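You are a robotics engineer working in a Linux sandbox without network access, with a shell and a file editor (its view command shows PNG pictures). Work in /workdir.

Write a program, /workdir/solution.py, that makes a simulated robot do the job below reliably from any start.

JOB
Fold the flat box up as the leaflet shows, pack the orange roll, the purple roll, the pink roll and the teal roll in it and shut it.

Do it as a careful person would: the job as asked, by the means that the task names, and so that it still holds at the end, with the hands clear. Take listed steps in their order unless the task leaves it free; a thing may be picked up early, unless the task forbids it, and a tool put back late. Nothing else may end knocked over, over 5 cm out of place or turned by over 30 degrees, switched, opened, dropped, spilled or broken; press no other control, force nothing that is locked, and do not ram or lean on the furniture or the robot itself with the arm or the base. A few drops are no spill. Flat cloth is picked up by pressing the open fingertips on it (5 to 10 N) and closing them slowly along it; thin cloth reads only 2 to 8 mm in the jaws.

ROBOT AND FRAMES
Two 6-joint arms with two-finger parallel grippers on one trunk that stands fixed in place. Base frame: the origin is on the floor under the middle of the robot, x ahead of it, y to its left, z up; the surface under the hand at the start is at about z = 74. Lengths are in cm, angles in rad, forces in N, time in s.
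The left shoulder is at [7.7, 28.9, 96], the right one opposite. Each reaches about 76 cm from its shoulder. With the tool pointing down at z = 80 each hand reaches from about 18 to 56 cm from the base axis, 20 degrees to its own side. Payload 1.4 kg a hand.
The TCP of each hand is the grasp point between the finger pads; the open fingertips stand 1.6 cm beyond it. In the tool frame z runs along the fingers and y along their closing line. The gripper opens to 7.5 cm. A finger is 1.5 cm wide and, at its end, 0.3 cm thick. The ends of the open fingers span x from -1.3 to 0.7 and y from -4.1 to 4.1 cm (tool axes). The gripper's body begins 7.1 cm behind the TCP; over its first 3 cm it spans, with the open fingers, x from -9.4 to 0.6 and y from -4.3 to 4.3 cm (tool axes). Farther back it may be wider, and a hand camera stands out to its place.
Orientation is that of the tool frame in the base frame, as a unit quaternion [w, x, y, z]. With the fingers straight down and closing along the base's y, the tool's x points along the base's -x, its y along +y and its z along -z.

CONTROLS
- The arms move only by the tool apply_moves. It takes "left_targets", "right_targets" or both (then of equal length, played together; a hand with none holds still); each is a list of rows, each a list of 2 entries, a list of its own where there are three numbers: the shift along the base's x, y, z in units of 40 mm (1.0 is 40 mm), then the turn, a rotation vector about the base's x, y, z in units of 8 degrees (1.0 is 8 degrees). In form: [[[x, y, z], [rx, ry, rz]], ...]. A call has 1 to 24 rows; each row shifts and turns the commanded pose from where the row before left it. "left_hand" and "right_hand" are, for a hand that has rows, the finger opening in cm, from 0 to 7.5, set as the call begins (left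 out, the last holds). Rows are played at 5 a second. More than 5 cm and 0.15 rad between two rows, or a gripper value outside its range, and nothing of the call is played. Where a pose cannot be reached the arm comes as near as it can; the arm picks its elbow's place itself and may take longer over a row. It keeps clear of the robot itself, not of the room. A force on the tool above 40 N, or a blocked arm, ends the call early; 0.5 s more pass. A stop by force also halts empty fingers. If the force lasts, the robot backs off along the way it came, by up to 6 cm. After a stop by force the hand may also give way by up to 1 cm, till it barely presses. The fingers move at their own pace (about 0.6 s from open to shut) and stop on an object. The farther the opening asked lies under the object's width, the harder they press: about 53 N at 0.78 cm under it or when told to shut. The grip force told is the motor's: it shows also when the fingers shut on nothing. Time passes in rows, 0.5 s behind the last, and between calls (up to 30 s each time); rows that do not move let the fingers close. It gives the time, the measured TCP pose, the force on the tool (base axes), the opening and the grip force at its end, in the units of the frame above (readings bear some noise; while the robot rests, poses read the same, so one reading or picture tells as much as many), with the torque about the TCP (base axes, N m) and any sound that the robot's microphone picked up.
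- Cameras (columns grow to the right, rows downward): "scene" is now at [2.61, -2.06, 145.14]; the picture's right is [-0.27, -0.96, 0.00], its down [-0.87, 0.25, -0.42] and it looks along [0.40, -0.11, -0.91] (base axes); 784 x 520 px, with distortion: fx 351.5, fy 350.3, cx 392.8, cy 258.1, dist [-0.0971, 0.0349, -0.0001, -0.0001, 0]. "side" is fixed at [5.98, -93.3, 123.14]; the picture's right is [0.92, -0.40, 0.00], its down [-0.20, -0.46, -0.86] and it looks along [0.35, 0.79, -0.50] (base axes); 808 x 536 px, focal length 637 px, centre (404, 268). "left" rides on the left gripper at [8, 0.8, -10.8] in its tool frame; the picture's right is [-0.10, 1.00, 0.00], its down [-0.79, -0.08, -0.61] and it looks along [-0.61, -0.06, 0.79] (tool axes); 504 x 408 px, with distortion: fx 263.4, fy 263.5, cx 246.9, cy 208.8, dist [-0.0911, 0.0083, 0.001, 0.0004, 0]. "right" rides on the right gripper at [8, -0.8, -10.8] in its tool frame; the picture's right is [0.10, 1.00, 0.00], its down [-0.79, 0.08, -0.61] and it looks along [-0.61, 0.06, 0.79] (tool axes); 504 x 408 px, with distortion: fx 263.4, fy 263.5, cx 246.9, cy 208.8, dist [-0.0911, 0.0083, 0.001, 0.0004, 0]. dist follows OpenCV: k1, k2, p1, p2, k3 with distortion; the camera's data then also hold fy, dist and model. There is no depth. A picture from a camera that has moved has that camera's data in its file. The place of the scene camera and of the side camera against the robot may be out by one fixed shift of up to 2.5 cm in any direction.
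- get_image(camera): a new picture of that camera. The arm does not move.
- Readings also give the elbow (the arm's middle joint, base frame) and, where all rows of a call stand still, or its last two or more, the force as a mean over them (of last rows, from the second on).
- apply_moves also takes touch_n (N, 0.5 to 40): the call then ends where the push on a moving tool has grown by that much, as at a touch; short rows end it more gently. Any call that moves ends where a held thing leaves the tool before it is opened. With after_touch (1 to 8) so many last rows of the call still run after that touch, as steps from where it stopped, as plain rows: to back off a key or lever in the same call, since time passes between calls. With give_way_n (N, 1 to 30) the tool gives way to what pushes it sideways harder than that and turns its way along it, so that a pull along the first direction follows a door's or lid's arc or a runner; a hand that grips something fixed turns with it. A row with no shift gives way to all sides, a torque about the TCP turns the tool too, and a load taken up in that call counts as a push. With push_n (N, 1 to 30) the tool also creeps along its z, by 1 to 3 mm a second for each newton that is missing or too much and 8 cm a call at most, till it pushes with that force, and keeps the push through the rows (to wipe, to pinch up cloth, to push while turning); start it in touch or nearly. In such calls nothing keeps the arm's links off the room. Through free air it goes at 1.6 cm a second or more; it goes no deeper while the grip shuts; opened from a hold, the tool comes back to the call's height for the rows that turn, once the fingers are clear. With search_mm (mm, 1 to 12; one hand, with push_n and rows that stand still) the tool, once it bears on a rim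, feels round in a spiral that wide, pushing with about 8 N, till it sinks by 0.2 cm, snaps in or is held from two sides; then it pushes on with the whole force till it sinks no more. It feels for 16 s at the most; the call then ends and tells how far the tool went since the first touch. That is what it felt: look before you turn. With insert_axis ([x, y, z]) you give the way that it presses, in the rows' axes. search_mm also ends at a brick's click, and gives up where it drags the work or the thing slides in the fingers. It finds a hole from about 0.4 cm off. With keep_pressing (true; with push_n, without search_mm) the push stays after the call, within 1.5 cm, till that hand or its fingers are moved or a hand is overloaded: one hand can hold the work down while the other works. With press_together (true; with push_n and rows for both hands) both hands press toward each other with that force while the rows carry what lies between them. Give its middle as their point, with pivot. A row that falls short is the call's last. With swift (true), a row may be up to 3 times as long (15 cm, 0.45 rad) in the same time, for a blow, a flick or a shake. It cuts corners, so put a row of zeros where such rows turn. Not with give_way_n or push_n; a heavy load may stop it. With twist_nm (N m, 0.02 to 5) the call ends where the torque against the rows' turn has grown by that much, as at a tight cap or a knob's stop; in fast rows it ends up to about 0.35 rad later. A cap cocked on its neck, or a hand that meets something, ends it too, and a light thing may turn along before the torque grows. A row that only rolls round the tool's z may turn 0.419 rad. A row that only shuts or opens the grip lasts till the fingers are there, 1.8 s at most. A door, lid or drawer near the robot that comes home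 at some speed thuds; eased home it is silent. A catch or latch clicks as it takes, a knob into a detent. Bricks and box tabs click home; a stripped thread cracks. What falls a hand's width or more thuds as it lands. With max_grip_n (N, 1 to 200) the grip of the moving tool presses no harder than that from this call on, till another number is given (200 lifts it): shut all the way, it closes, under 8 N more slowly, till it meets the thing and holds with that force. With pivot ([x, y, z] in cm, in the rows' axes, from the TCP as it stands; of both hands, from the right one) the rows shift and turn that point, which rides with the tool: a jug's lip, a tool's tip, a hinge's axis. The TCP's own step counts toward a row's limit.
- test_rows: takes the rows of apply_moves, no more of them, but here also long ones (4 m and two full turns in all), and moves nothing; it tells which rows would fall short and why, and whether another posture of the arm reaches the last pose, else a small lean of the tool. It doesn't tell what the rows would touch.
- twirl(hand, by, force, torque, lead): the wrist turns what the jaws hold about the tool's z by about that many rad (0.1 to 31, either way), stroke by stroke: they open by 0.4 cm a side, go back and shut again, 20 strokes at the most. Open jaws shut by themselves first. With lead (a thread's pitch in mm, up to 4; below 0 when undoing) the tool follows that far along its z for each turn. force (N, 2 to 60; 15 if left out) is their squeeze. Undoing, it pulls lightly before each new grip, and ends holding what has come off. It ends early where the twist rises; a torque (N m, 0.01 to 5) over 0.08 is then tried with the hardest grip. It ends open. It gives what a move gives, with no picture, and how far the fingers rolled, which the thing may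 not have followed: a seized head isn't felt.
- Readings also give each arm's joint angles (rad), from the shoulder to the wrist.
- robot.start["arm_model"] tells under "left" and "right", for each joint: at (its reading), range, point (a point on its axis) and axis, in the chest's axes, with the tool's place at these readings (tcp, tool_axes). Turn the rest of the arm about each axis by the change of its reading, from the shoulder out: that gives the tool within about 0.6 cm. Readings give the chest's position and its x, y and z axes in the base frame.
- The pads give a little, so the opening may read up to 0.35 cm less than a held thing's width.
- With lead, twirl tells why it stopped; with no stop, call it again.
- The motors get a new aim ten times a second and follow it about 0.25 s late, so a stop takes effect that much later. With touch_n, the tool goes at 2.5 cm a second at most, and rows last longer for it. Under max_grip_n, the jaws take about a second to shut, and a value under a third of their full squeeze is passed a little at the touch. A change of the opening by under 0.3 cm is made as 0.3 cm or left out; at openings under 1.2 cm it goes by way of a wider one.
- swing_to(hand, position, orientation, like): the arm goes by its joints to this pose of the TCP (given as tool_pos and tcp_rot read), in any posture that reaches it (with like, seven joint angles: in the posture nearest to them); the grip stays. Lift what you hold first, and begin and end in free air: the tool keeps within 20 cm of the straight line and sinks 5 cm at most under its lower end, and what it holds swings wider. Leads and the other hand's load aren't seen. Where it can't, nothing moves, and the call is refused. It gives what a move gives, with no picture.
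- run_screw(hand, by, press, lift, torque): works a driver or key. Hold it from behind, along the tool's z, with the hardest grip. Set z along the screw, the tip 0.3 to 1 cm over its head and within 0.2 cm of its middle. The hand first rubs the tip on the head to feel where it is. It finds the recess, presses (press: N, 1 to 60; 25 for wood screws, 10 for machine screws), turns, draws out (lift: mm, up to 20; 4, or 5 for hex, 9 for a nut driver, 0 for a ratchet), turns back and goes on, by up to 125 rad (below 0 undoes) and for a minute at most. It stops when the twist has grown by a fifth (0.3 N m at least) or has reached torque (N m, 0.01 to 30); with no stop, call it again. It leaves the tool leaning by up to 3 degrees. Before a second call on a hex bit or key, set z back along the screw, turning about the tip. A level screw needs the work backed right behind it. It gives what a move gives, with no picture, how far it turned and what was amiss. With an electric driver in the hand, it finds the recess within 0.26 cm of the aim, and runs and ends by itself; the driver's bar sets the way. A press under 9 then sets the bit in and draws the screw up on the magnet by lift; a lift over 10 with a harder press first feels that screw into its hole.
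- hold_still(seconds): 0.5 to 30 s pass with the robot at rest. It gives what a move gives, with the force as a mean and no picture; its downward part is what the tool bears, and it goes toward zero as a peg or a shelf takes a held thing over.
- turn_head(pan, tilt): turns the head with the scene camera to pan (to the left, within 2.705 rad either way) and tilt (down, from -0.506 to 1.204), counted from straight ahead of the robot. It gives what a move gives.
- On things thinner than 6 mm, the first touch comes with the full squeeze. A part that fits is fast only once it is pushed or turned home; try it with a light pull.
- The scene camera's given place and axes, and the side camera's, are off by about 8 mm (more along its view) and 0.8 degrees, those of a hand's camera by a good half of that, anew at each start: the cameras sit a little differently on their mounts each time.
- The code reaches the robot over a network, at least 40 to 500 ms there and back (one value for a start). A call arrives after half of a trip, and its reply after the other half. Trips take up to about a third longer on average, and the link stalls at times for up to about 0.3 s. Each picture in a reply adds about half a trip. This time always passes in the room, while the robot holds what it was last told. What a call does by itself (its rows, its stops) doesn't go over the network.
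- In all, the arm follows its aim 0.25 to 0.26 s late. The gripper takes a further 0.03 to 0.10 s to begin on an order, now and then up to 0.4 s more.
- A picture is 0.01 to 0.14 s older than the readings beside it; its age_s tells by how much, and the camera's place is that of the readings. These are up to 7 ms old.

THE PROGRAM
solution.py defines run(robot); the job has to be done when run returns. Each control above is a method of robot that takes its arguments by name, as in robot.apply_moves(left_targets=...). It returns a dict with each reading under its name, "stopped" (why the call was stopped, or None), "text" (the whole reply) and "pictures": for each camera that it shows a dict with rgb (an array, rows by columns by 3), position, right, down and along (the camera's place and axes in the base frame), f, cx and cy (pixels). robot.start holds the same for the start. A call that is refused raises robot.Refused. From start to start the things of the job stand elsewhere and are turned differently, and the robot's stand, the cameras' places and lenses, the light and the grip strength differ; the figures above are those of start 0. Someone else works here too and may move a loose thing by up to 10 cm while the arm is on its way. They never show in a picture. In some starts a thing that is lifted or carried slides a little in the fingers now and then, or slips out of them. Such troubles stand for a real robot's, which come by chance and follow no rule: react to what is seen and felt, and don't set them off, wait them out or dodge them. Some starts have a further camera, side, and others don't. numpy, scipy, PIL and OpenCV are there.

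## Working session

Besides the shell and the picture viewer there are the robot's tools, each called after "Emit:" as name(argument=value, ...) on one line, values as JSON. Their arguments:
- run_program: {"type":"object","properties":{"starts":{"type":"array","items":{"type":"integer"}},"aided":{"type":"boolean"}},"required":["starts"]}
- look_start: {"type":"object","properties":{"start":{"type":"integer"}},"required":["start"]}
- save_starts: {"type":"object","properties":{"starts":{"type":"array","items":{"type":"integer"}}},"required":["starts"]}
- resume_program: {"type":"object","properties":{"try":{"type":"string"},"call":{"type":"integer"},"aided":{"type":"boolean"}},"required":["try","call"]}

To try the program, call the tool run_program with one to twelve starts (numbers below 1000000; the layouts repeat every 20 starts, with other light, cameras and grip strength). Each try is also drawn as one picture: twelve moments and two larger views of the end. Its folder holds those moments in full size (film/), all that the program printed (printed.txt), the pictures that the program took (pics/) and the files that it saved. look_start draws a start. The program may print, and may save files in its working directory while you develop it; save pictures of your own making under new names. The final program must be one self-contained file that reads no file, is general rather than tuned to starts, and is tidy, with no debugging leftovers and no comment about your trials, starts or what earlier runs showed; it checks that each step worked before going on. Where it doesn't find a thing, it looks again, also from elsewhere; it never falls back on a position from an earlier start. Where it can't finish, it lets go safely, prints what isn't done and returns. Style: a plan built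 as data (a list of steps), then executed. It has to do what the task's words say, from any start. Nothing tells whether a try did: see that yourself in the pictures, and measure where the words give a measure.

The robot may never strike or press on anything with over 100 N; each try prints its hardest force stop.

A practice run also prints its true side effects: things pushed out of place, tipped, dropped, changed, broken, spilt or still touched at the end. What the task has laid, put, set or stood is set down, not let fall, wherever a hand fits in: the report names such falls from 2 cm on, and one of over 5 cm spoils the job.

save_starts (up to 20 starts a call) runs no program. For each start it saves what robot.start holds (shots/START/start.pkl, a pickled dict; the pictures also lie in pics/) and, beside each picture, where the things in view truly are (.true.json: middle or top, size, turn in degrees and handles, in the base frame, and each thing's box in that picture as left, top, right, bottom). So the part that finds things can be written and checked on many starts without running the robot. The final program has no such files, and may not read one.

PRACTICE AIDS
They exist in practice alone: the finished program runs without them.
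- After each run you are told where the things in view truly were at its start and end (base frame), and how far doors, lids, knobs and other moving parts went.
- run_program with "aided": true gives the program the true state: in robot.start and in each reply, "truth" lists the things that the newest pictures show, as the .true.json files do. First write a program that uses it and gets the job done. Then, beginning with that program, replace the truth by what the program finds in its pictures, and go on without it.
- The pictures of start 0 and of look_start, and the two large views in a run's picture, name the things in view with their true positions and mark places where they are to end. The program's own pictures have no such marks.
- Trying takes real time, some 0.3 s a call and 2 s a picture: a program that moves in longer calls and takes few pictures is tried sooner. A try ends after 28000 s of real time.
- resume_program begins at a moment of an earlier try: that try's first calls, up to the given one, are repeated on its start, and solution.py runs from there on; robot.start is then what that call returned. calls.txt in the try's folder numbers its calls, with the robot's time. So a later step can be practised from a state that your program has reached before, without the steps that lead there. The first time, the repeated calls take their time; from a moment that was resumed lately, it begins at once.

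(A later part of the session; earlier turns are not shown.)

```bash
cd /workdir && ls && wc -l src/*.py devbot.py common.py mock.py && cat mk.sh && cat src/a_geom.py
```

```text
__pycache__
c.sh
cam.py
cc.sh
common.py
devbot.py
dv.py
dw.py
e17.py
e18.py
e19.py
e20.py
e21.py
e22.py
e23.py
e24.py
e25.py
e26.py
e27.py
e28.py
e29.py
e30.py
e31.py
e32.py
e33.py
e33t.py
e34.py
e35.py
e36.py
e37.py
e38.py
e39.py
e40.py
e41.py
f.sh
flatfit.py
l.sh
lk.py
mk.sh
mock.py
mont.py
old
p.sh
pics
runs
shots
solution.py
src
start0
t11.py
t12.py
t13.py
t14.py
t15.py
t16.py
t17.py
t18.py
t19.py
t20.py
t21.py
t22.py
t23.py
t24.py
t25.py
t26.py
v
   275 src/a_geom.py
   196 src/b_vision.py
   103 src/b_where.py
   354 src/c_robot.py
    36 src/d_fold.py
   278 src/e_roll.py
   118 src/f_twist.py
   161 src/g_front.py
    94 src/g_pack.py
   207 src/h_lid.py
    90 devbot.py
    42 common.py
    57 mock.py
  2011 total
#!/bin/bash
cd /workdir; cat src/[a-y]_*.py devbot.py common.py $1 > solution.py; python3 -m py_compile solution.py
import copy

import cv2
import numpy as np
from scipy.spatial.transform import Rotation

# ---------------------------------------------------------------- geometry
# Lengths are in cm. Hinge angles and leans are in degrees, joint angles in radians.

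TABLE = 74.0
X, Y, UP = np.eye(3)
HANDS = ("left", "right")


class Failed(Exception):
    """A step did not work."""


def vec(*values):
    return np.array(values, float)


def unit(v):
    return v / (np.linalg.norm(v, axis=-1, keepdims=True) + 1e-12)


def sin(degrees):
    return np.sin(np.radians(degrees))


def cos(degrees):
    return np.cos(np.radians(degrees))


def turn(axis, degrees):
    return cv2.Rodrigues(np.asarray(axis, float) * np.radians(degrees))[0]


def rotation_vector(R):
    return Rotation.from_matrix(R).as_rotvec()


def about(k, radians):
    """Rotations about base axis k, for an array of angles."""
    i, j = (k + 1) % 3, (k + 2) % 3
    R = np.zeros(np.shape(radians) + (3, 3))
    R[..., k, k] = 1
    R[..., i, i] = R[..., j, j] = np.cos(radians)
    R[..., j, i] = np.sin(radians)
    R[..., i, j] = -R[..., j, i]
    return R


def between(a, b, t):
    """The pose a share t of the way from pose a to pose b."""
    return a[0] + (b[0] - a[0]) * t, cv2.Rodrigues(rotation_vector(b[1] @ a[1].T) * t)[0] @ a[1]


# ---------------------------------------------------------------- the arms' shape

SHOULDER, UPPER_ARM, FOREARM, WRIST = vec(2, 0, 0), vec(0, 0, 26.4), vec(24.5, 0, 6), vec(7.4, 0, 0)
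WRIST_TO_TCP = vec(4.4, 0, 16.63)
TOOL_AT_ZERO = np.array([[0, 0, 1.0], [0, 1, 0], [-1, 0, 0]])
LOWEST = vec(-2.58, -1.536, -1.536, -1.536, -1.536, -2.059)
HIGHEST = vec(2.58, 2.059, 1.483, 1.536, 1.536, 2.059)
STRETCHED = vec(0, 0, .52, 0, 0, 0)     # plans keep this far from the lowest angles, where the elbow is straight
TIP = 1.8
WIDE = 7.4

# Balls (x, y, z, radius; tool axes) that cover a finger, counted from its pad, and the rest of the hand.
FINGER_BALLS = np.array([(x, y, z, r) for xs, y, z, r in (
    ((0,), .2, 1.0, .8), ((-.3, -1.6), .3, -.3, 1.0), ((-.4, -2.1, -3.5), .5, -2.0, 1.25),
    ((-.6, -3, -5.2), .9, -3.9, 1.5), ((-.7, -3.2, -5.7, -8), 1.2, -5.9, 1.7)) for x in xs])
HAND_BALLS = np.array([(x, y, -8.3, 2.4) for x in (-1.4, -4.4, -7.4) for y in (-2.4, 2.4)]
                      + [(-4.4, 0, z, 3.3) for z in (-10.5, -13.5, -16.5)]
                      + [(1, 0, -12.3, 1.5), (3.5, 0, -12.3, 1.5), (6, 0, -12.3, 1.5), (8.6, 0, -12.1, 2.4)])
LINK_RADII = vec(4.2, 4.2, 4.2, 4.2, 4.2, 4.2, 4.2, 4.2, 4.6, 5.4, 4.4)
UPPER_BALLS = slice(2 * len(FINGER_BALLS), 2 * len(FINGER_BALLS) + 4)


class Linkage:
    """Kinematics of one arm. Joints are counted from the pose with the upper arm up and the hand ahead."""

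    def __init__(self, base):
        self.base = base

    def frames(self, q):
        """Joint places, joint axes and the tool's pose."""
        yaw = about(2, q[..., 0])
        upper, fore, pitch = (yaw @ about(1, q[..., 1:n].sum(-1)) for n in (2, 3, 4))
        R = pitch @ about(2, q[..., 4]) @ about(0, q[..., 5]) @ TOOL_AT_ZERO
        shoulder = self.base + yaw @ SHOULDER
        elbow = shoulder + upper @ UPPER_ARM
        bend = elbow + fore @ FOREARM
        wrist = bend + pitch @ WRIST
        places = np.stack([self.base + 0 * wrist, shoulder, elbow, bend, wrist, wrist], -2)
        axes = np.stack([yaw[..., 2], yaw[..., 1], yaw[..., 1], yaw[..., 1], pitch[..., 2], R[..., 2]], -2)
        return places, axes, wrist + R @ WRIST_TO_TCP, R

    def pose(self, q):
        return self.frames(q)[2:]

    def jacobian(self, q, point=None):
        places, axes, p, _ = self.frames(q)
        return np.vstack([np.cross(axes, (p if point is None else point) - places).T, axes.T])

    def joints(self, p, R):
        """The joints for a pose; beyond its length the arm is stretched toward it."""
        w = p - R @ WRIST_TO_TCP - self.base
        yaw = np.arctan2(w[..., 1], w[..., 0])
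        M = about(2, -yaw) @ R @ TOOL_AT_ZERO.T
        pitch = np.arctan2(-M[..., 2, 0], M[..., 0, 0])
        out = np.hypot(w[..., 0], w[..., 1]) - SHOULDER[0] - WRIST[0] * np.cos(pitch)
        up = w[..., 2] + WRIST[0] * np.sin(pitch)
        a, b = UPPER_ARM[2], np.linalg.norm(FOREARM)
        c = (out ** 2 + up ** 2 - a * a - b * b) / (2 * a * b)
        bend = np.arccos(np.clip(c, -1, .99))
        shoulder = np.arctan2(out, up) - np.arctan2(b * np.sin(bend), a + b * np.cos(bend))
        elbow = bend - np.arctan2(FOREARM[0], FOREARM[2])
        return np.stack([yaw, shoulder, elbow, pitch - shoulder - elbow,
                         np.arcsin(np.clip(M[..., 1, 0], -1, 1)), np.arctan2(-M[..., 1, 2], M[..., 1, 1])], -1)

    def balls(self, q, opening):
        """Centres and radii of balls that cover the arm: the fingers first, the camera last."""
        places, axes, p, R = self.frames(q)
        shoulder, elbow, bend, wrist = (places[..., k, :] for k in (1, 2, 3, 4))
        crook = elbow + about(2, q[..., 0]) @ about(1, q[..., 1] + q[..., 2]) @ vec(3, 0, 5.5)
        links = [shoulder + (elbow - shoulder) * t for t in (0, .25, .5, .75, 1)]
        links += [crook + (bend - crook) * t for t in (0, .25, .5, .75, 1)] + [wrist + 6.8 * axes[..., 4, :]]
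        finger = FINGER_BALLS + [0, opening / 2, 0, 0]
        hand = np.vstack([finger, finger * [1, -1, 1, 1], HAND_BALLS])
        on_hand = p[..., None, :] + hand[:, :3] @ np.swapaxes(R, -1, -2)
        n = 2 * len(finger)
        centres = np.concatenate([on_hand[..., :n, :], np.stack(links, -2), on_hand[..., n:, :]], -2)
        return centres, np.r_[hand[:n, 3], LINK_RADII, hand[n:, 3]]


# ---------------------------------------------------------------- the box's shape
# Box axes: the origin is in the middle of the base, on the table; y points to the front wall,
# x to the side that is called far.

HALF = 0.15


def mirrored(outline):
    return [(-x, y) for x, y in outline[::-1]]


SIDE = [(8.15, -8.3), (12.07, -8.3), (12.07, 8.3), (8.15, 8.3)]
FRONT_EAR = [(8.38, 8.3), (11.9, 8.3), (11.9, 11.45), (10.95, 13.3), (8.38, 13.3)]
BACK_EAR = [(8.38, -12.9), (10.95, -12.9), (11.9, -11.1), (11.9, -8.3), (8.38, -8.3)]
WING = [(7.7, -28.25), (10.8, -27.05), (10.8, -16.5), (10.3, -15.4), (9.4, -14.3), (8.5, -13.6), (7.7, -13.25)]
SLOTS = [[(x, 7.85), (x + 3.6, 7.85), (x + 3.6, 8.2), (x, 8.2)] for x in (-6.3, 2.7)]

# Each panel on the flat blank: its parent, the middle of its crease, the way it points from there,
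# its outline (counter-clockwise) and which sides of that outline are cut edges.
PANELS = {
    "base": (None, None, None, [(-8.15, -8.66), (8.15, -8.66), (8.15, 8.67), (-8.15, 8.67)], ()),
    "far side": ("base", (8.15, 0), X, SIDE, (1,)),
    "near side": ("base", (-8.15, 0), -X, mirrored(SIDE), (1,)),
    "far front ear": ("far side", (10.15, 8.3), Y, FRONT_EAR, (1, 2, 3, 4)),
    "near front ear": ("near side", (-10.15, 8.3), Y, mirrored(FRONT_EAR), (0, 1, 2, 4)),
    "far back ear": ("far side", (10.15, -8.3), -Y, BACK_EAR, (0, 1, 2, 4)),
    "near back ear": ("near side", (-10.15, -8.3), -Y, mirrored(BACK_EAR), (1, 2, 3, 4)),
    "front wall": ("base", (0, 8.67), Y, [(-8.2, 8.67), (8.2, 8.67), (8.2, 12.56), (-8.2, 12.56)], (1, 3)),
    "wall top": ("front wall", (0, 12.56), Y, [(-7.85, 12.56), (7.85, 12.56), (7.85, 13.24), (-7.85, 13.24)], (1, 3)),
    "inner wall": ("wall top", (0, 13.24), Y, [(-7.85, 13.24), (7.85, 13.24), (7.55, 16.95), (-7.55, 16.95)], (1, 2, 3)),
    "back wall": ("base", (0, -8.66), -Y, [(-8.15, -12.58), (8.15, -12.58), (8.15, -8.66), (-8.15, -8.66)], (1, 3)),
    "lid": ("back wall", (0, -12.58), -Y, [(-7.7, -28.85), (7.7, -28.85), (7.7, -12.58), (-7.7, -12.58)], ()),
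    "far wing": ("lid", (7.7, -21.5), X, WING, (0, 1, 2, 3, 4, 5)),
    "near wing": ("lid", (-7.7, -21.5), -X, mirrored(WING), (0, 1, 2, 3, 4, 5)),
    "flap": ("lid", (0, -28.85), -Y, [(-6.05, -31.95), (6.05, -31.95), (7.2, -28.85), (-7.2, -28.85)], (0, 1, 3)),
}
NAMES = list(PANELS)


def family(name):
    """A panel and all that hang on it."""
    return [name] + [n for child in NAMES if PANELS[child][0] == name for n in family(child)]


def panel_planes():
    """Each panel as the planes (normal, offset) round it, its two faces first, and which of them are cut."""
    planes, cut = np.zeros((len(NAMES), 9, 4)), np.zeros((len(NAMES), 9), bool)
    planes[:] = (0, 0, 1, HALF)
    planes[:, 1] = (0, 0, -1, HALF)
    for k, name in enumerate(NAMES):
        outline = np.array(PANELS[name][3])
        along = unit(np.roll(outline, -1, 0) - outline)
        normal = np.c_[along[:, 1], -along[:, 0]]
        planes[k, 2:2 + len(outline)] = np.c_[normal, np.zeros(len(outline)), (normal * outline).sum(1)]
        cut[k, [2 + i for i in PANELS[name][4]]] = True
    return planes, cut


def edge_points(step=0.4):
    """Points on both rims of all edges but the tabs', with their tangents and their panels' numbers."""
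    edges = [(k, PANELS[n][3], i) for k, n in enumerate(NAMES) for i in range(len(PANELS[n][3]))]
    edges += [(0, slot[::-1], i) for slot in SLOTS for i in (0, 2)]
    points, tangents, owners = [], [], []
    for k, outline, i in edges:
        a, b = vec(*outline[i], 0), vec(*outline[(i + 1) % len(outline)], 0)
        length = np.linalg.norm(b - a)
        count = max(1, int((length - .4) / step))
        for t in (np.arange(count) + .5) / count * (length - .4) + .2:
            point = a + unit(b - a) * t
            for z in () if point[1] > 16.9 and 2.6 < abs(point[0]) < 6.4 else (HALF, -HALF):
                points.append(point + UP * z)
                tangents.append(unit(b - a))
                owners.append(k)
    return np.array(points), np.array(tangents), np.array(owners)


PLANES, CUT = panel_planes()
EDGE_POINTS, EDGE_TANGENTS, EDGE_OWNERS = edge_points()


class Box:
    """Where the box lies (x, y, heading) and how far each crease is folded."""

    def __init__(self, place, angles=None):
        self.place = np.array(place, float)
        self.angles = dict(angles or {name: 0.0 for name in NAMES[1:]})
        self.R = turn(UP, self.place[2])
        self.origin = vec(*self.place[:2], TABLE)
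        frames = {"base": (self.R, self.origin + UP * HALF)}
        for name in NAMES[1:]:
            parent, crease, way = PANELS[name][:3]
            R, shift = frames[parent]
            Q, crease = turn(np.cross(way, UP), self.angles[name]), vec(*crease, 0)
            frames[name] = R @ Q, shift + R @ (crease - Q @ crease)
        self.turns, self.shifts = (np.array([frames[n][i] for n in NAMES]) for i in (0, 1))

    def folded(self, changes):
        return Box(self.place, {**self.angles, **changes})

    def at(self, point):
        """A point in box axes, in the base frame."""
        return self.origin + np.asarray(point, float) @ self.R.T

    def on(self, name, point):
        """A point of a panel, given as on the flat blank, in the base frame."""
        k = NAMES.index(name)
        return self.shifts[k] + np.asarray(point, float) @ self.turns[k].T

    def crease(self, name):
        """The middle and the axis of a panel's crease."""
        _, middle, way = PANELS[name][:3]
        return self.on(name, vec(*middle, 0)), self.turns[NAMES.index(name)] @ np.cross(way, UP)

    def planes(self):
        normals = PLANES[..., :3] @ self.turns.transpose(0, 2, 1)
        return normals, PLANES[..., 3] + (normals * self.shifts[:, None]).sum(-1)

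    def distances(self, points):
        """About how far points are from each panel."""
        normals, offsets = self.planes()
        out = (points @ normals.reshape(-1, 3).T).reshape(points.shape[:-1] + offsets.shape) - offsets
        return np.hypot(np.maximum(out[..., :2].max(-1), 0), np.maximum(out[..., 2:].max(-1), 0))

    def cast(self, eye, rays):
        """What rays meet (0 nothing, 1 a cut edge, 2 a face of the card) and how far away."""
        normals, offsets = self.planes()
        slope = (rays @ normals.reshape(-1, 3).T).reshape((-1,) + offsets.shape) + 1e-12
        t = (offsets - normals @ eye) / slope
        entry = np.where(slope < 0, t, -np.inf)
        depth = entry.max(-1)
        depth[(depth > np.where(slope > 0, t, np.inf).min(-1)) | (depth < 0)] = np.inf
        rows, first = np.arange(len(rays)), depth.argmin(1)
        depth, plane = depth[rows, first], entry[rows, first].argmax(1)
        kind = np.where(np.isinf(depth), 0, np.where(CUT[first, plane], 1, 2))
        spot = (eye + rays * np.where(kind > 0, depth, 0)[:, None] - self.origin) @ self.R
        for slot in SLOTS:
            kind[(first == 0) & ((spot[:, :2] > slot[0]) & (spot[:, :2] < slot[2])).all(1)] = 1
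        return kind, depth
```

```bash
cd /workdir && cat src/b_vision.py src/b_where.py
```

```text
# ---------------------------------------------------------------- pictures

def sample(image, pixels):
    """The image's values at pixels, which have two leading axes."""
    pixels = np.asarray(pixels, np.float32)
    return cv2.remap(image, pixels[..., 0], pixels[..., 1], cv2.INTER_LINEAR, borderMode=cv2.BORDER_REPLICATE)


class View:
    """A picture with its camera. Balls stand for the arms in it."""

    def __init__(self, picture):
        self.rgb = np.asarray(picture["rgb"])
        self.eye = np.array(picture["position"], float)
        self.R = Rotation.from_matrix(np.array([picture[k] for k in ("right", "down", "along")]).T).as_matrix()
        self.focal = vec(picture["f"], picture.get("fy", picture["f"]))
        self.centre = vec(picture["cx"], picture["cy"])
        self.lens = np.array(picture.get("dist", [0] * 5), float)
        self.size = np.array(self.rgb.shape[1::-1])
        self.balls = np.zeros((0, 3)), np.zeros(0)
        smooth = cv2.GaussianBlur(self.rgb.astype(np.float32), (0, 0), .7)
        self.brown, self.light = smooth[..., 0] - smooth[..., 2], smooth.mean(-1)

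    def shift(self, change):
        self.eye = self.eye + change[:3]
        self.R = cv2.Rodrigues(np.array(change[3:6]))[0] @ self.R

    def project(self, points):
        q = (points - self.eye) @ self.R
        u = q[..., :2] / np.maximum(q[..., 2:], 1e-3)
        u = u * np.minimum(1, 1.7 / (np.linalg.norm(u, axis=-1, keepdims=True) + 1e-9))
        r = (u * u).sum(-1, keepdims=True)
        k1, k2, p1, p2, k3 = self.lens
        tilt = vec(p2, p1)
        return (u * (1 + r * (k1 + r * (k2 + r * k3)) + 2 * (u @ tilt)[..., None]) + r * tilt) * self.focal + self.centre

    def on_plane(self, pixels, z):
        K = np.array([[self.focal[0], 0, self.centre[0]], [0, self.focal[1], self.centre[1]], [0, 0, 1]])
        u = cv2.undistortPointsIter(np.array(pixels, float).reshape(-1, 1, 2), K, self.lens, None, None, (3, 30, 1e-7))
        rays = np.c_[u[:, 0], np.ones(len(u))] @ self.R.T
        return self.eye + rays * ((z - self.eye[2]) / rays[:, 2:])

    def sees(self, points, border=5):
        """Whether points are in the picture and not behind an arm."""
        pixels = self.project(points)
        rays, centres = unit(points - self.eye), self.balls[0] - self.eye
        along = rays @ centres.T
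        hidden = ((centres ** 2).sum(1) - along ** 2 < self.balls[1] ** 2) & (along > 0)
        hidden &= along - self.balls[1] < np.linalg.norm(points - self.eye, axis=1)[:, None]
        return (pixels > border).all(1) & (pixels < self.size - border - 1).all(1) & ~hidden.any(1)


# The outline of a finger as its camera sees it: x, distance beyond the pad, z (tool axes).
FINGER_BACK = np.array([(.55, .07, 1.56), (.55, .28, 1.56), (.55, .75, -1.1), (.55, 2.34, -4.9)])
FINGER_PAD = np.array([(.3, .07, 1.8), (-.7, .07, 1.73), (-1.4, .07, 1.07), (-4.2, .07, -3.07)])


def mount_shift(view, pose, opening):
    """How far a hand camera sits off its told place (tool axes), found from the fingers' outline."""
    points, tangents = [], []
    for side in (-1, 1):
        for line, way in ((FINGER_BACK, 1), (FINGER_PAD, -1)):
            line = (line + [0, opening / 2, 0]) * [1, side, 1]
            for a, b in zip(line, line[1:]):
                count = int(np.clip(np.linalg.norm(b - a) * 6, 2, 14))
                points += [a + (b - a) * (i + .5) / count for i in range(count)]
                tangents += [unit(b - a) * way * side] * count
    p, R = pose
    points, tangents = np.array(points) @ R.T + p, np.array(tangents) @ R.T
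    normals = unit(view.project(points + .05 * tangents) - view.project(points))[:, ::-1] * [1, -1]
    light = np.log(view.light + 40)
    best = np.zeros(3)
    for step, count, width in ((.17, 10, 3), (.05, 4, 1.5), (.02, 3, 1.2)):
        shifts = best + np.stack(np.meshgrid(*[np.arange(-count, count + 1) * step] * 3), -1).reshape(-1, 3)
        pixels = view.project(points - (shifts @ R.T)[:, None])
        rise = sample(light, pixels + normals * width) - sample(light, pixels - normals * width)
        best = shifts[np.clip(rise, -.2, .4).mean(1).argmax()]
    steps = np.arange(-3, 3.1, .25)
    for _ in range(2):
        pixels = view.project(points - R @ best)
        rise = np.maximum(np.diff(sample(view.light, pixels[:, None] + normals[:, None] * steps[:, None])), 1e-3) ** 2
        offsets = (rise * (steps[1:] - .125)).sum(1) / rise.sum(1)
        J = ((view.project(points - R @ best - .01 * R.T[:, None]) - pixels) * normals).sum(-1).T / .01
        weight = 1 / (1 + (offsets / .7) ** 2)
        best = best + np.linalg.solve((J.T * weight) @ J, (J.T * weight) @ offsets)
    return best


def card_edges(view, box, names=NAMES):
    """Points where the card's brown should end in the picture, the pixel ways out of it, and their panels."""
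    pick = np.isin(EDGE_OWNERS, [NAMES.index(n) for n in names])
    owners = EDGE_OWNERS[pick]
    points = np.einsum("nij,nj->ni", box.turns[owners], EDGE_POINTS[pick]) + box.shifts[owners]
    tangents = np.einsum("nij,nj->ni", box.turns[owners], EDGE_TANGENTS[pick])
    seen = view.sees(points)
    points, tangents, owners = points[seen], tangents[seen], owners[seen]
    depth = np.linalg.norm(points - view.eye, axis=1)
    across = unit(np.cross(tangents, points - view.eye)) * (depth / view.focal[0])[:, None]
    kinds, depths = box.cast(view.eye, unit(np.concatenate([points + k * across for k in (-1.6, -.3, .3, 1.6)]) - view.eye))
    face, depths = (kinds == 2).reshape(4, -1), depths.reshape(4, -1)
    good = (face[0] == face[1]) & (face[2] == face[3]) & (face[1] != face[2]) & (depths[1:3].min(0) > depth - .5)
    across *= np.where(face[0], 1, -1)[:, None]
    along = unit(view.project(points + .05 * tangents) - view.project(points))
    normals = along[:, ::-1] * [1, -1]
    normals *= np.sign(((view.project(points + across) - view.project(points)) * normals).sum(1))[:, None]
    return points[good], normals[good], owners[good]


def brown_drop(view, pixels, normals, width=1.5):
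    """How sharply the brown ends at pixels; about 0.3 at a clear edge."""
    inside, outside = pixels - normals * width, pixels + normals * width
    return (sample(view.brown, inside) - sample(view.brown, outside)) / (sample(view.light, inside) + 15)


def edge_offsets(view, points, normals, reach):
    """How many pixels from each point the brown really ends, and whether it does."""
    steps = np.arange(-reach, reach + .1, .5)
    pixels = view.project(points)[:, None] + normals[:, None] * steps[:, None]
    drop = brown_drop(view, pixels, normals[:, None])
    best = (np.minimum(drop, .25) + .2 * drop - .08 * (steps / reach) ** 2).argmax(1)
    weight = np.exp(-.5 * ((steps - steps[best, None]) / 1.2) ** 2) * np.maximum(drop, 1e-3) ** 3
    return (weight * steps).sum(1) / weight.sum(1), drop[np.arange(len(best)), best] > .07


def edge_score(view, box, names, slack=1.5):
    """Evidence for these panels' being as the box has them: edges found count for it, missing ones against."""
    points, normals, _ = card_edges(view, box, names)
    if not len(points):
        return 0.0
    pixels = view.project(points)[:, None] + normals[:, None] * vec(-slack, 0, slack)[:, None]
    drop = (brown_drop(view, pixels, normals[:, None]) * [.8, 1, .8]).max(1)
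    return float((np.clip(drop, 0, .2) / .2 - .3).sum())


class Fit:
    """A camera's pose against the box, and some creases, fitted to the card's edges.

    prior is the covariance of the camera's shift and turn; creases gives each free crease's spread.
    """

    def __init__(self, view, box, prior, creases, reaches, start=np.zeros(6), names=NAMES):
        self.view = view = copy.copy(view)
        view.shift(start)
        known = np.diag(np.r_[np.zeros(6), [1 / spread ** 2 for spread in creases.values()]])
        known[:6, :6] = np.linalg.inv(prior)
        total, information, self.agree, self.count = np.r_[start, np.zeros(len(creases))], known, 0, 0
        for reach in reaches:
            points, normals, owners = card_edges(view, box, names)
            if len(points) < 8:
                break
            offsets, found = edge_offsets(view, points, normals, reach)
            motions = [-axis + 0 * points for axis in np.eye(3)] + [-np.cross(axis, points - view.eye) for axis in np.eye(3)]
            for name in creases:
                middle, axis = box.crease(name)
                moved = np.isin(owners, [NAMES.index(n) for n in family(name)])
                motions.append(np.cross(axis, points - middle) * moved[:, None] * np.radians(1))
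            J = ((view.project(points + 1e-4 * np.array(motions)) - view.project(points)) * normals).sum(-1).T / 1e-4
            change = np.zeros(len(total))
            for scale in np.geomspace(reach, max(.7, reach / 6), 6):
                weight = found / (1 + ((offsets - J @ change) / scale) ** 2) ** 2 / (2.5 * scale) ** 2
                information = (J.T * weight) @ J + known
                change = np.linalg.solve(information, (J.T * weight) @ offsets - known @ total)
            total += change
            view.shift(change)
            box = box.folded({n: box.angles[n] + d for n, d in zip(creases, change[6:])})
            self.agree, self.count = int((found & (np.abs(offsets - J @ change) < 1.5)).sum()), len(points)
        self.box, self.change, spread = box, total[:6], np.linalg.inv(information)
        self.spread, self.spreads = spread[:6, :6], dict(zip(creases, np.sqrt(np.diag(spread)[6:])))
        self.score = edge_score(view, box, NAMES, 1) - self.change @ known[:6, :6] @ self.change

    @property
    def good(self):
        return self.agree >= max(30, .5 * self.count)


def best_fit(view, box, prior, loose, ranges):
    """The best of several fits. loose gives the spread of creases that are about known, ranges the span of the rest."""
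    pixels = view.focal[0] * np.sqrt(np.trace(prior[:3, :3]) / np.sum((view.eye - box.origin) ** 2) + np.trace(prior[3:, 3:]))
    reaches = [r for r in (40, 30, 20, 14, 9) if r < 2 * pixels] + [6, 4, 3]
    unsure = {n for name in ranges for n in family(name)}
    starts = [np.zeros(6)]
    if pixels > 12:
        starts += list(np.random.default_rng(0).multivariate_normal(np.zeros(6), prior, 5 if pixels < 35 else 14))
    sure = [n for n in NAMES if n not in unsure]
    fits = [Fit(view, box, prior, loose, reaches, start, names) for start in starts for names in ([sure, NAMES] if ranges else [sure])]
    best = max(fits, key=lambda fit: fit.score)
    free = {**loose, **{name: 8.0 for name in ranges}}
    for name in list(ranges) * min(2, len(ranges)):
        seed, angles = best, np.arange(ranges[name][0], ranges[name][1] + 1, 2.0)
        scores = np.array([edge_score(seed.view, seed.box.folded({name: a}), family(name)) for a in angles])
        peaks = [i for i in np.argsort(-scores) if scores[i] >= scores[max(0, i - 3):i + 4].max()]
        fits = [Fit(view, seed.box.folded({name: angles[i]}), prior, free, (6, 4, 3), seed.change) for i in peaks[:4]]
        best = max(fits, key=lambda fit: fit.score)
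    return best


# ---------------------------------------------------------------- finding the things on the table

ROLL_RADIUS, ROLL_HEIGHT, ROLL_FLOOR = 2.7, 2.2, TABLE + .3
TINTS = {"orange": (23, 9, .56), "purple": (268, 20, .28), "pink": (340, 16, .22), "teal": (184, 18, .3),
         "card": (31, 14, .24)}     # hue, its leeway and the least saturation


def colours(view):
    """Hue, saturation and brightness, with the colour cast taken out."""
    rgb = cv2.GaussianBlur(view.rgb.astype(np.float32), (0, 0), .7) / 255
    hsv = cv2.cvtColor(rgb, cv2.COLOR_RGB2HSV)
    grey = np.r_[rgb[(hsv[..., 1] < .25) & (hsv[..., 2] > .25)], np.ones((1, 3), np.float32)]
    return cv2.cvtColor(rgb / np.median(grey / grey.mean(1, keepdims=True), 0), cv2.COLOR_RGB2HSV)


def tinted(hsv, name):
    hue, leeway, least = TINTS[name]
    return (np.abs((hsv[..., 0] - hue + 180) % 360 - 180) < leeway) & (hsv[..., 1] > least) & (hsv[..., 2] > .1)


def find_roll(view, colour, floor=ROLL_FLOOR):
    """The middle of a roll that lies flat at this height; None if it is not seen."""
    mask = tinted(colours(view), colour).astype(np.uint8)
    _, _, stats, middles = cv2.connectedComponentsWithStats(cv2.morphologyEx(mask, cv2.MORPH_CLOSE, np.ones((3, 3))))
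    mask = cv2.GaussianBlur(mask.astype(np.float32), (0, 0), 1)
    ring = np.array([turn(UP, angle) @ X for angle in range(0, 360, 8)])
    best = .4, None
    for i in 1 + np.argsort(-stats[1:, 4])[:4]:
        middle = view.on_plane(middles[i], floor + 1.8)[0] - 1.8 * UP
        if stats[i, 4] < 40 or not 10 < middle[0] < 80 or abs(middle[1]) > 80:
            continue
        for step, count, band in ((.25, 10, .45), (.06, 5, .25)):
            rim = ROLL_RADIUS * ring + ROLL_HEIGHT * UP * (ring @ (view.eye - middle) < ROLL_RADIUS)[:, None]
            shifts = np.stack(np.meshgrid(*[np.arange(-count, count + 1) * step] * 2, 0), -1).reshape(-1, 3)
            inside, outside = (sample(mask, view.project((middle + shifts)[:, None] + rim + k * band * ring)) for k in (-1, 1))
            scores = (inside - outside).mean(1)
            middle = middle + shifts[scores.argmax()]
        best = max(best, (scores.max(), middle[:2]), key=lambda pair: pair[0])
    return best[1]


CELL = .5
MAP = np.stack(np.meshgrid(np.arange(10, 90, CELL), np.arange(-90, 50, CELL), TABLE, indexing="ij"), -1)[:, :, 0]
HIDDEN = MAP[..., 0] < 20       # the robot's own plate hides this much of the table


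def from_above(view, image):
    """An image of the scene camera as a map of the table's plane."""
    return sample(image.astype(np.float32), view.project(MAP))


def best_match(evidence, shapes, headings):
    """Where a stencil gathers most evidence, and what share of the best possible. shapes gives its weighted outlines at a heading."""
    best, half = (-np.inf, None), 70
    for heading in headings:
        stencil = np.zeros((2 * half + 1,) * 2, np.float32)
        for weight, outline in shapes(heading):
            cv2.fillPoly(stencil, [np.int32((outline[:, 1::-1] / CELL + half) * 16)], weight, shift=4)
        scores = cv2.filter2D(np.float32(evidence), -1, stencil, borderType=cv2.BORDER_CONSTANT) / np.abs(stencil).sum()
        cell = np.unravel_index(scores.argmax(), scores.shape)
        best = max(best, (scores[cell], vec(*MAP[cell][:2], heading)), key=lambda pair: pair[0])
    return best


def find_box(view, known=None):
    """The flat blank, or the box in a known shape and near a known place; None if it is not seen."""
    def shapes(heading):
        box = Box((*(known.place[:2] if known else (0, 0)), heading), known and known.angles)
        for name in NAMES:
            corners = box.on(name, np.pad(PANELS[name][3], ((0, 0), (0, 1)))) - view.eye
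            yield 1, view.eye + corners * (TABLE - view.eye[2]) / corners[:, 2:] - box.origin

    evidence = (2 * from_above(view, tinted(colours(view), "card")) - 1) * ~HIDDEN
    share, place = best_match(evidence, shapes, known.place[2] + np.arange(-44, 45, 2) if known else np.arange(-180, 180, 2))
    return Box(place, known and known.angles) if share > .3 else None


def find_leaflet(view):
    """The middle of the leaflet's foot and the level way that it faces; None if it is not seen."""
    def shapes(heading):
        for weight, front, half in ((-1, -4, 25), (1, 0, 21.5)):
            corners = [(front, -half, 0), (front, half, 0), (7, half + 1, 0), (7, -half - 1, 0)]
            yield weight, np.array(corners) @ turn(UP, heading).T

    hsv = colours(view)
    bright = cv2.morphologyEx(from_above(view, hsv[..., 2]), cv2.MORPH_CLOSE, np.ones((3, 3)))
    bright = np.clip(8 * np.log(bright / np.median(bright[30:110, 60:240]) + .01) - 1.3, -1, 1)
    cream = cv2.blur(from_above(view, (np.abs(hsv[..., 0] - 45) < 35) & (hsv[..., 1] > .04)), (3, 3))
    evidence = np.minimum(bright, 2 * cream - .6) * (1 - from_above(view, tinted(hsv, "card"))) * ~HIDDEN
    globals().update(EV=evidence)
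    share, place = best_match(evidence, shapes, np.arange(-40, 41, 2))
    return (vec(*place[:2], TABLE), -turn(UP, place[2]) @ X, share) if share > .2 else None


def table_edge(view):
    """How near the robot the table is seen to come."""
    light = np.log(from_above(view, view.light) + 20)[:50, 80:230]
    steps = [np.quantile(np.abs(band[2:] - band[:-2]), .35, axis=1) for band in
             (cv2.warpAffine(light, np.float32([[1, 0, 0], [slope, 1, -75 * slope]]), light.shape[::-1], borderMode=cv2.BORDER_REPLICATE)
              for slope in (-.03, -.015, 0, .015, .03))]
    return MAP[1 + np.flatnonzero(np.max(steps, 0) > .06).max(initial=18), 0, 0]
```

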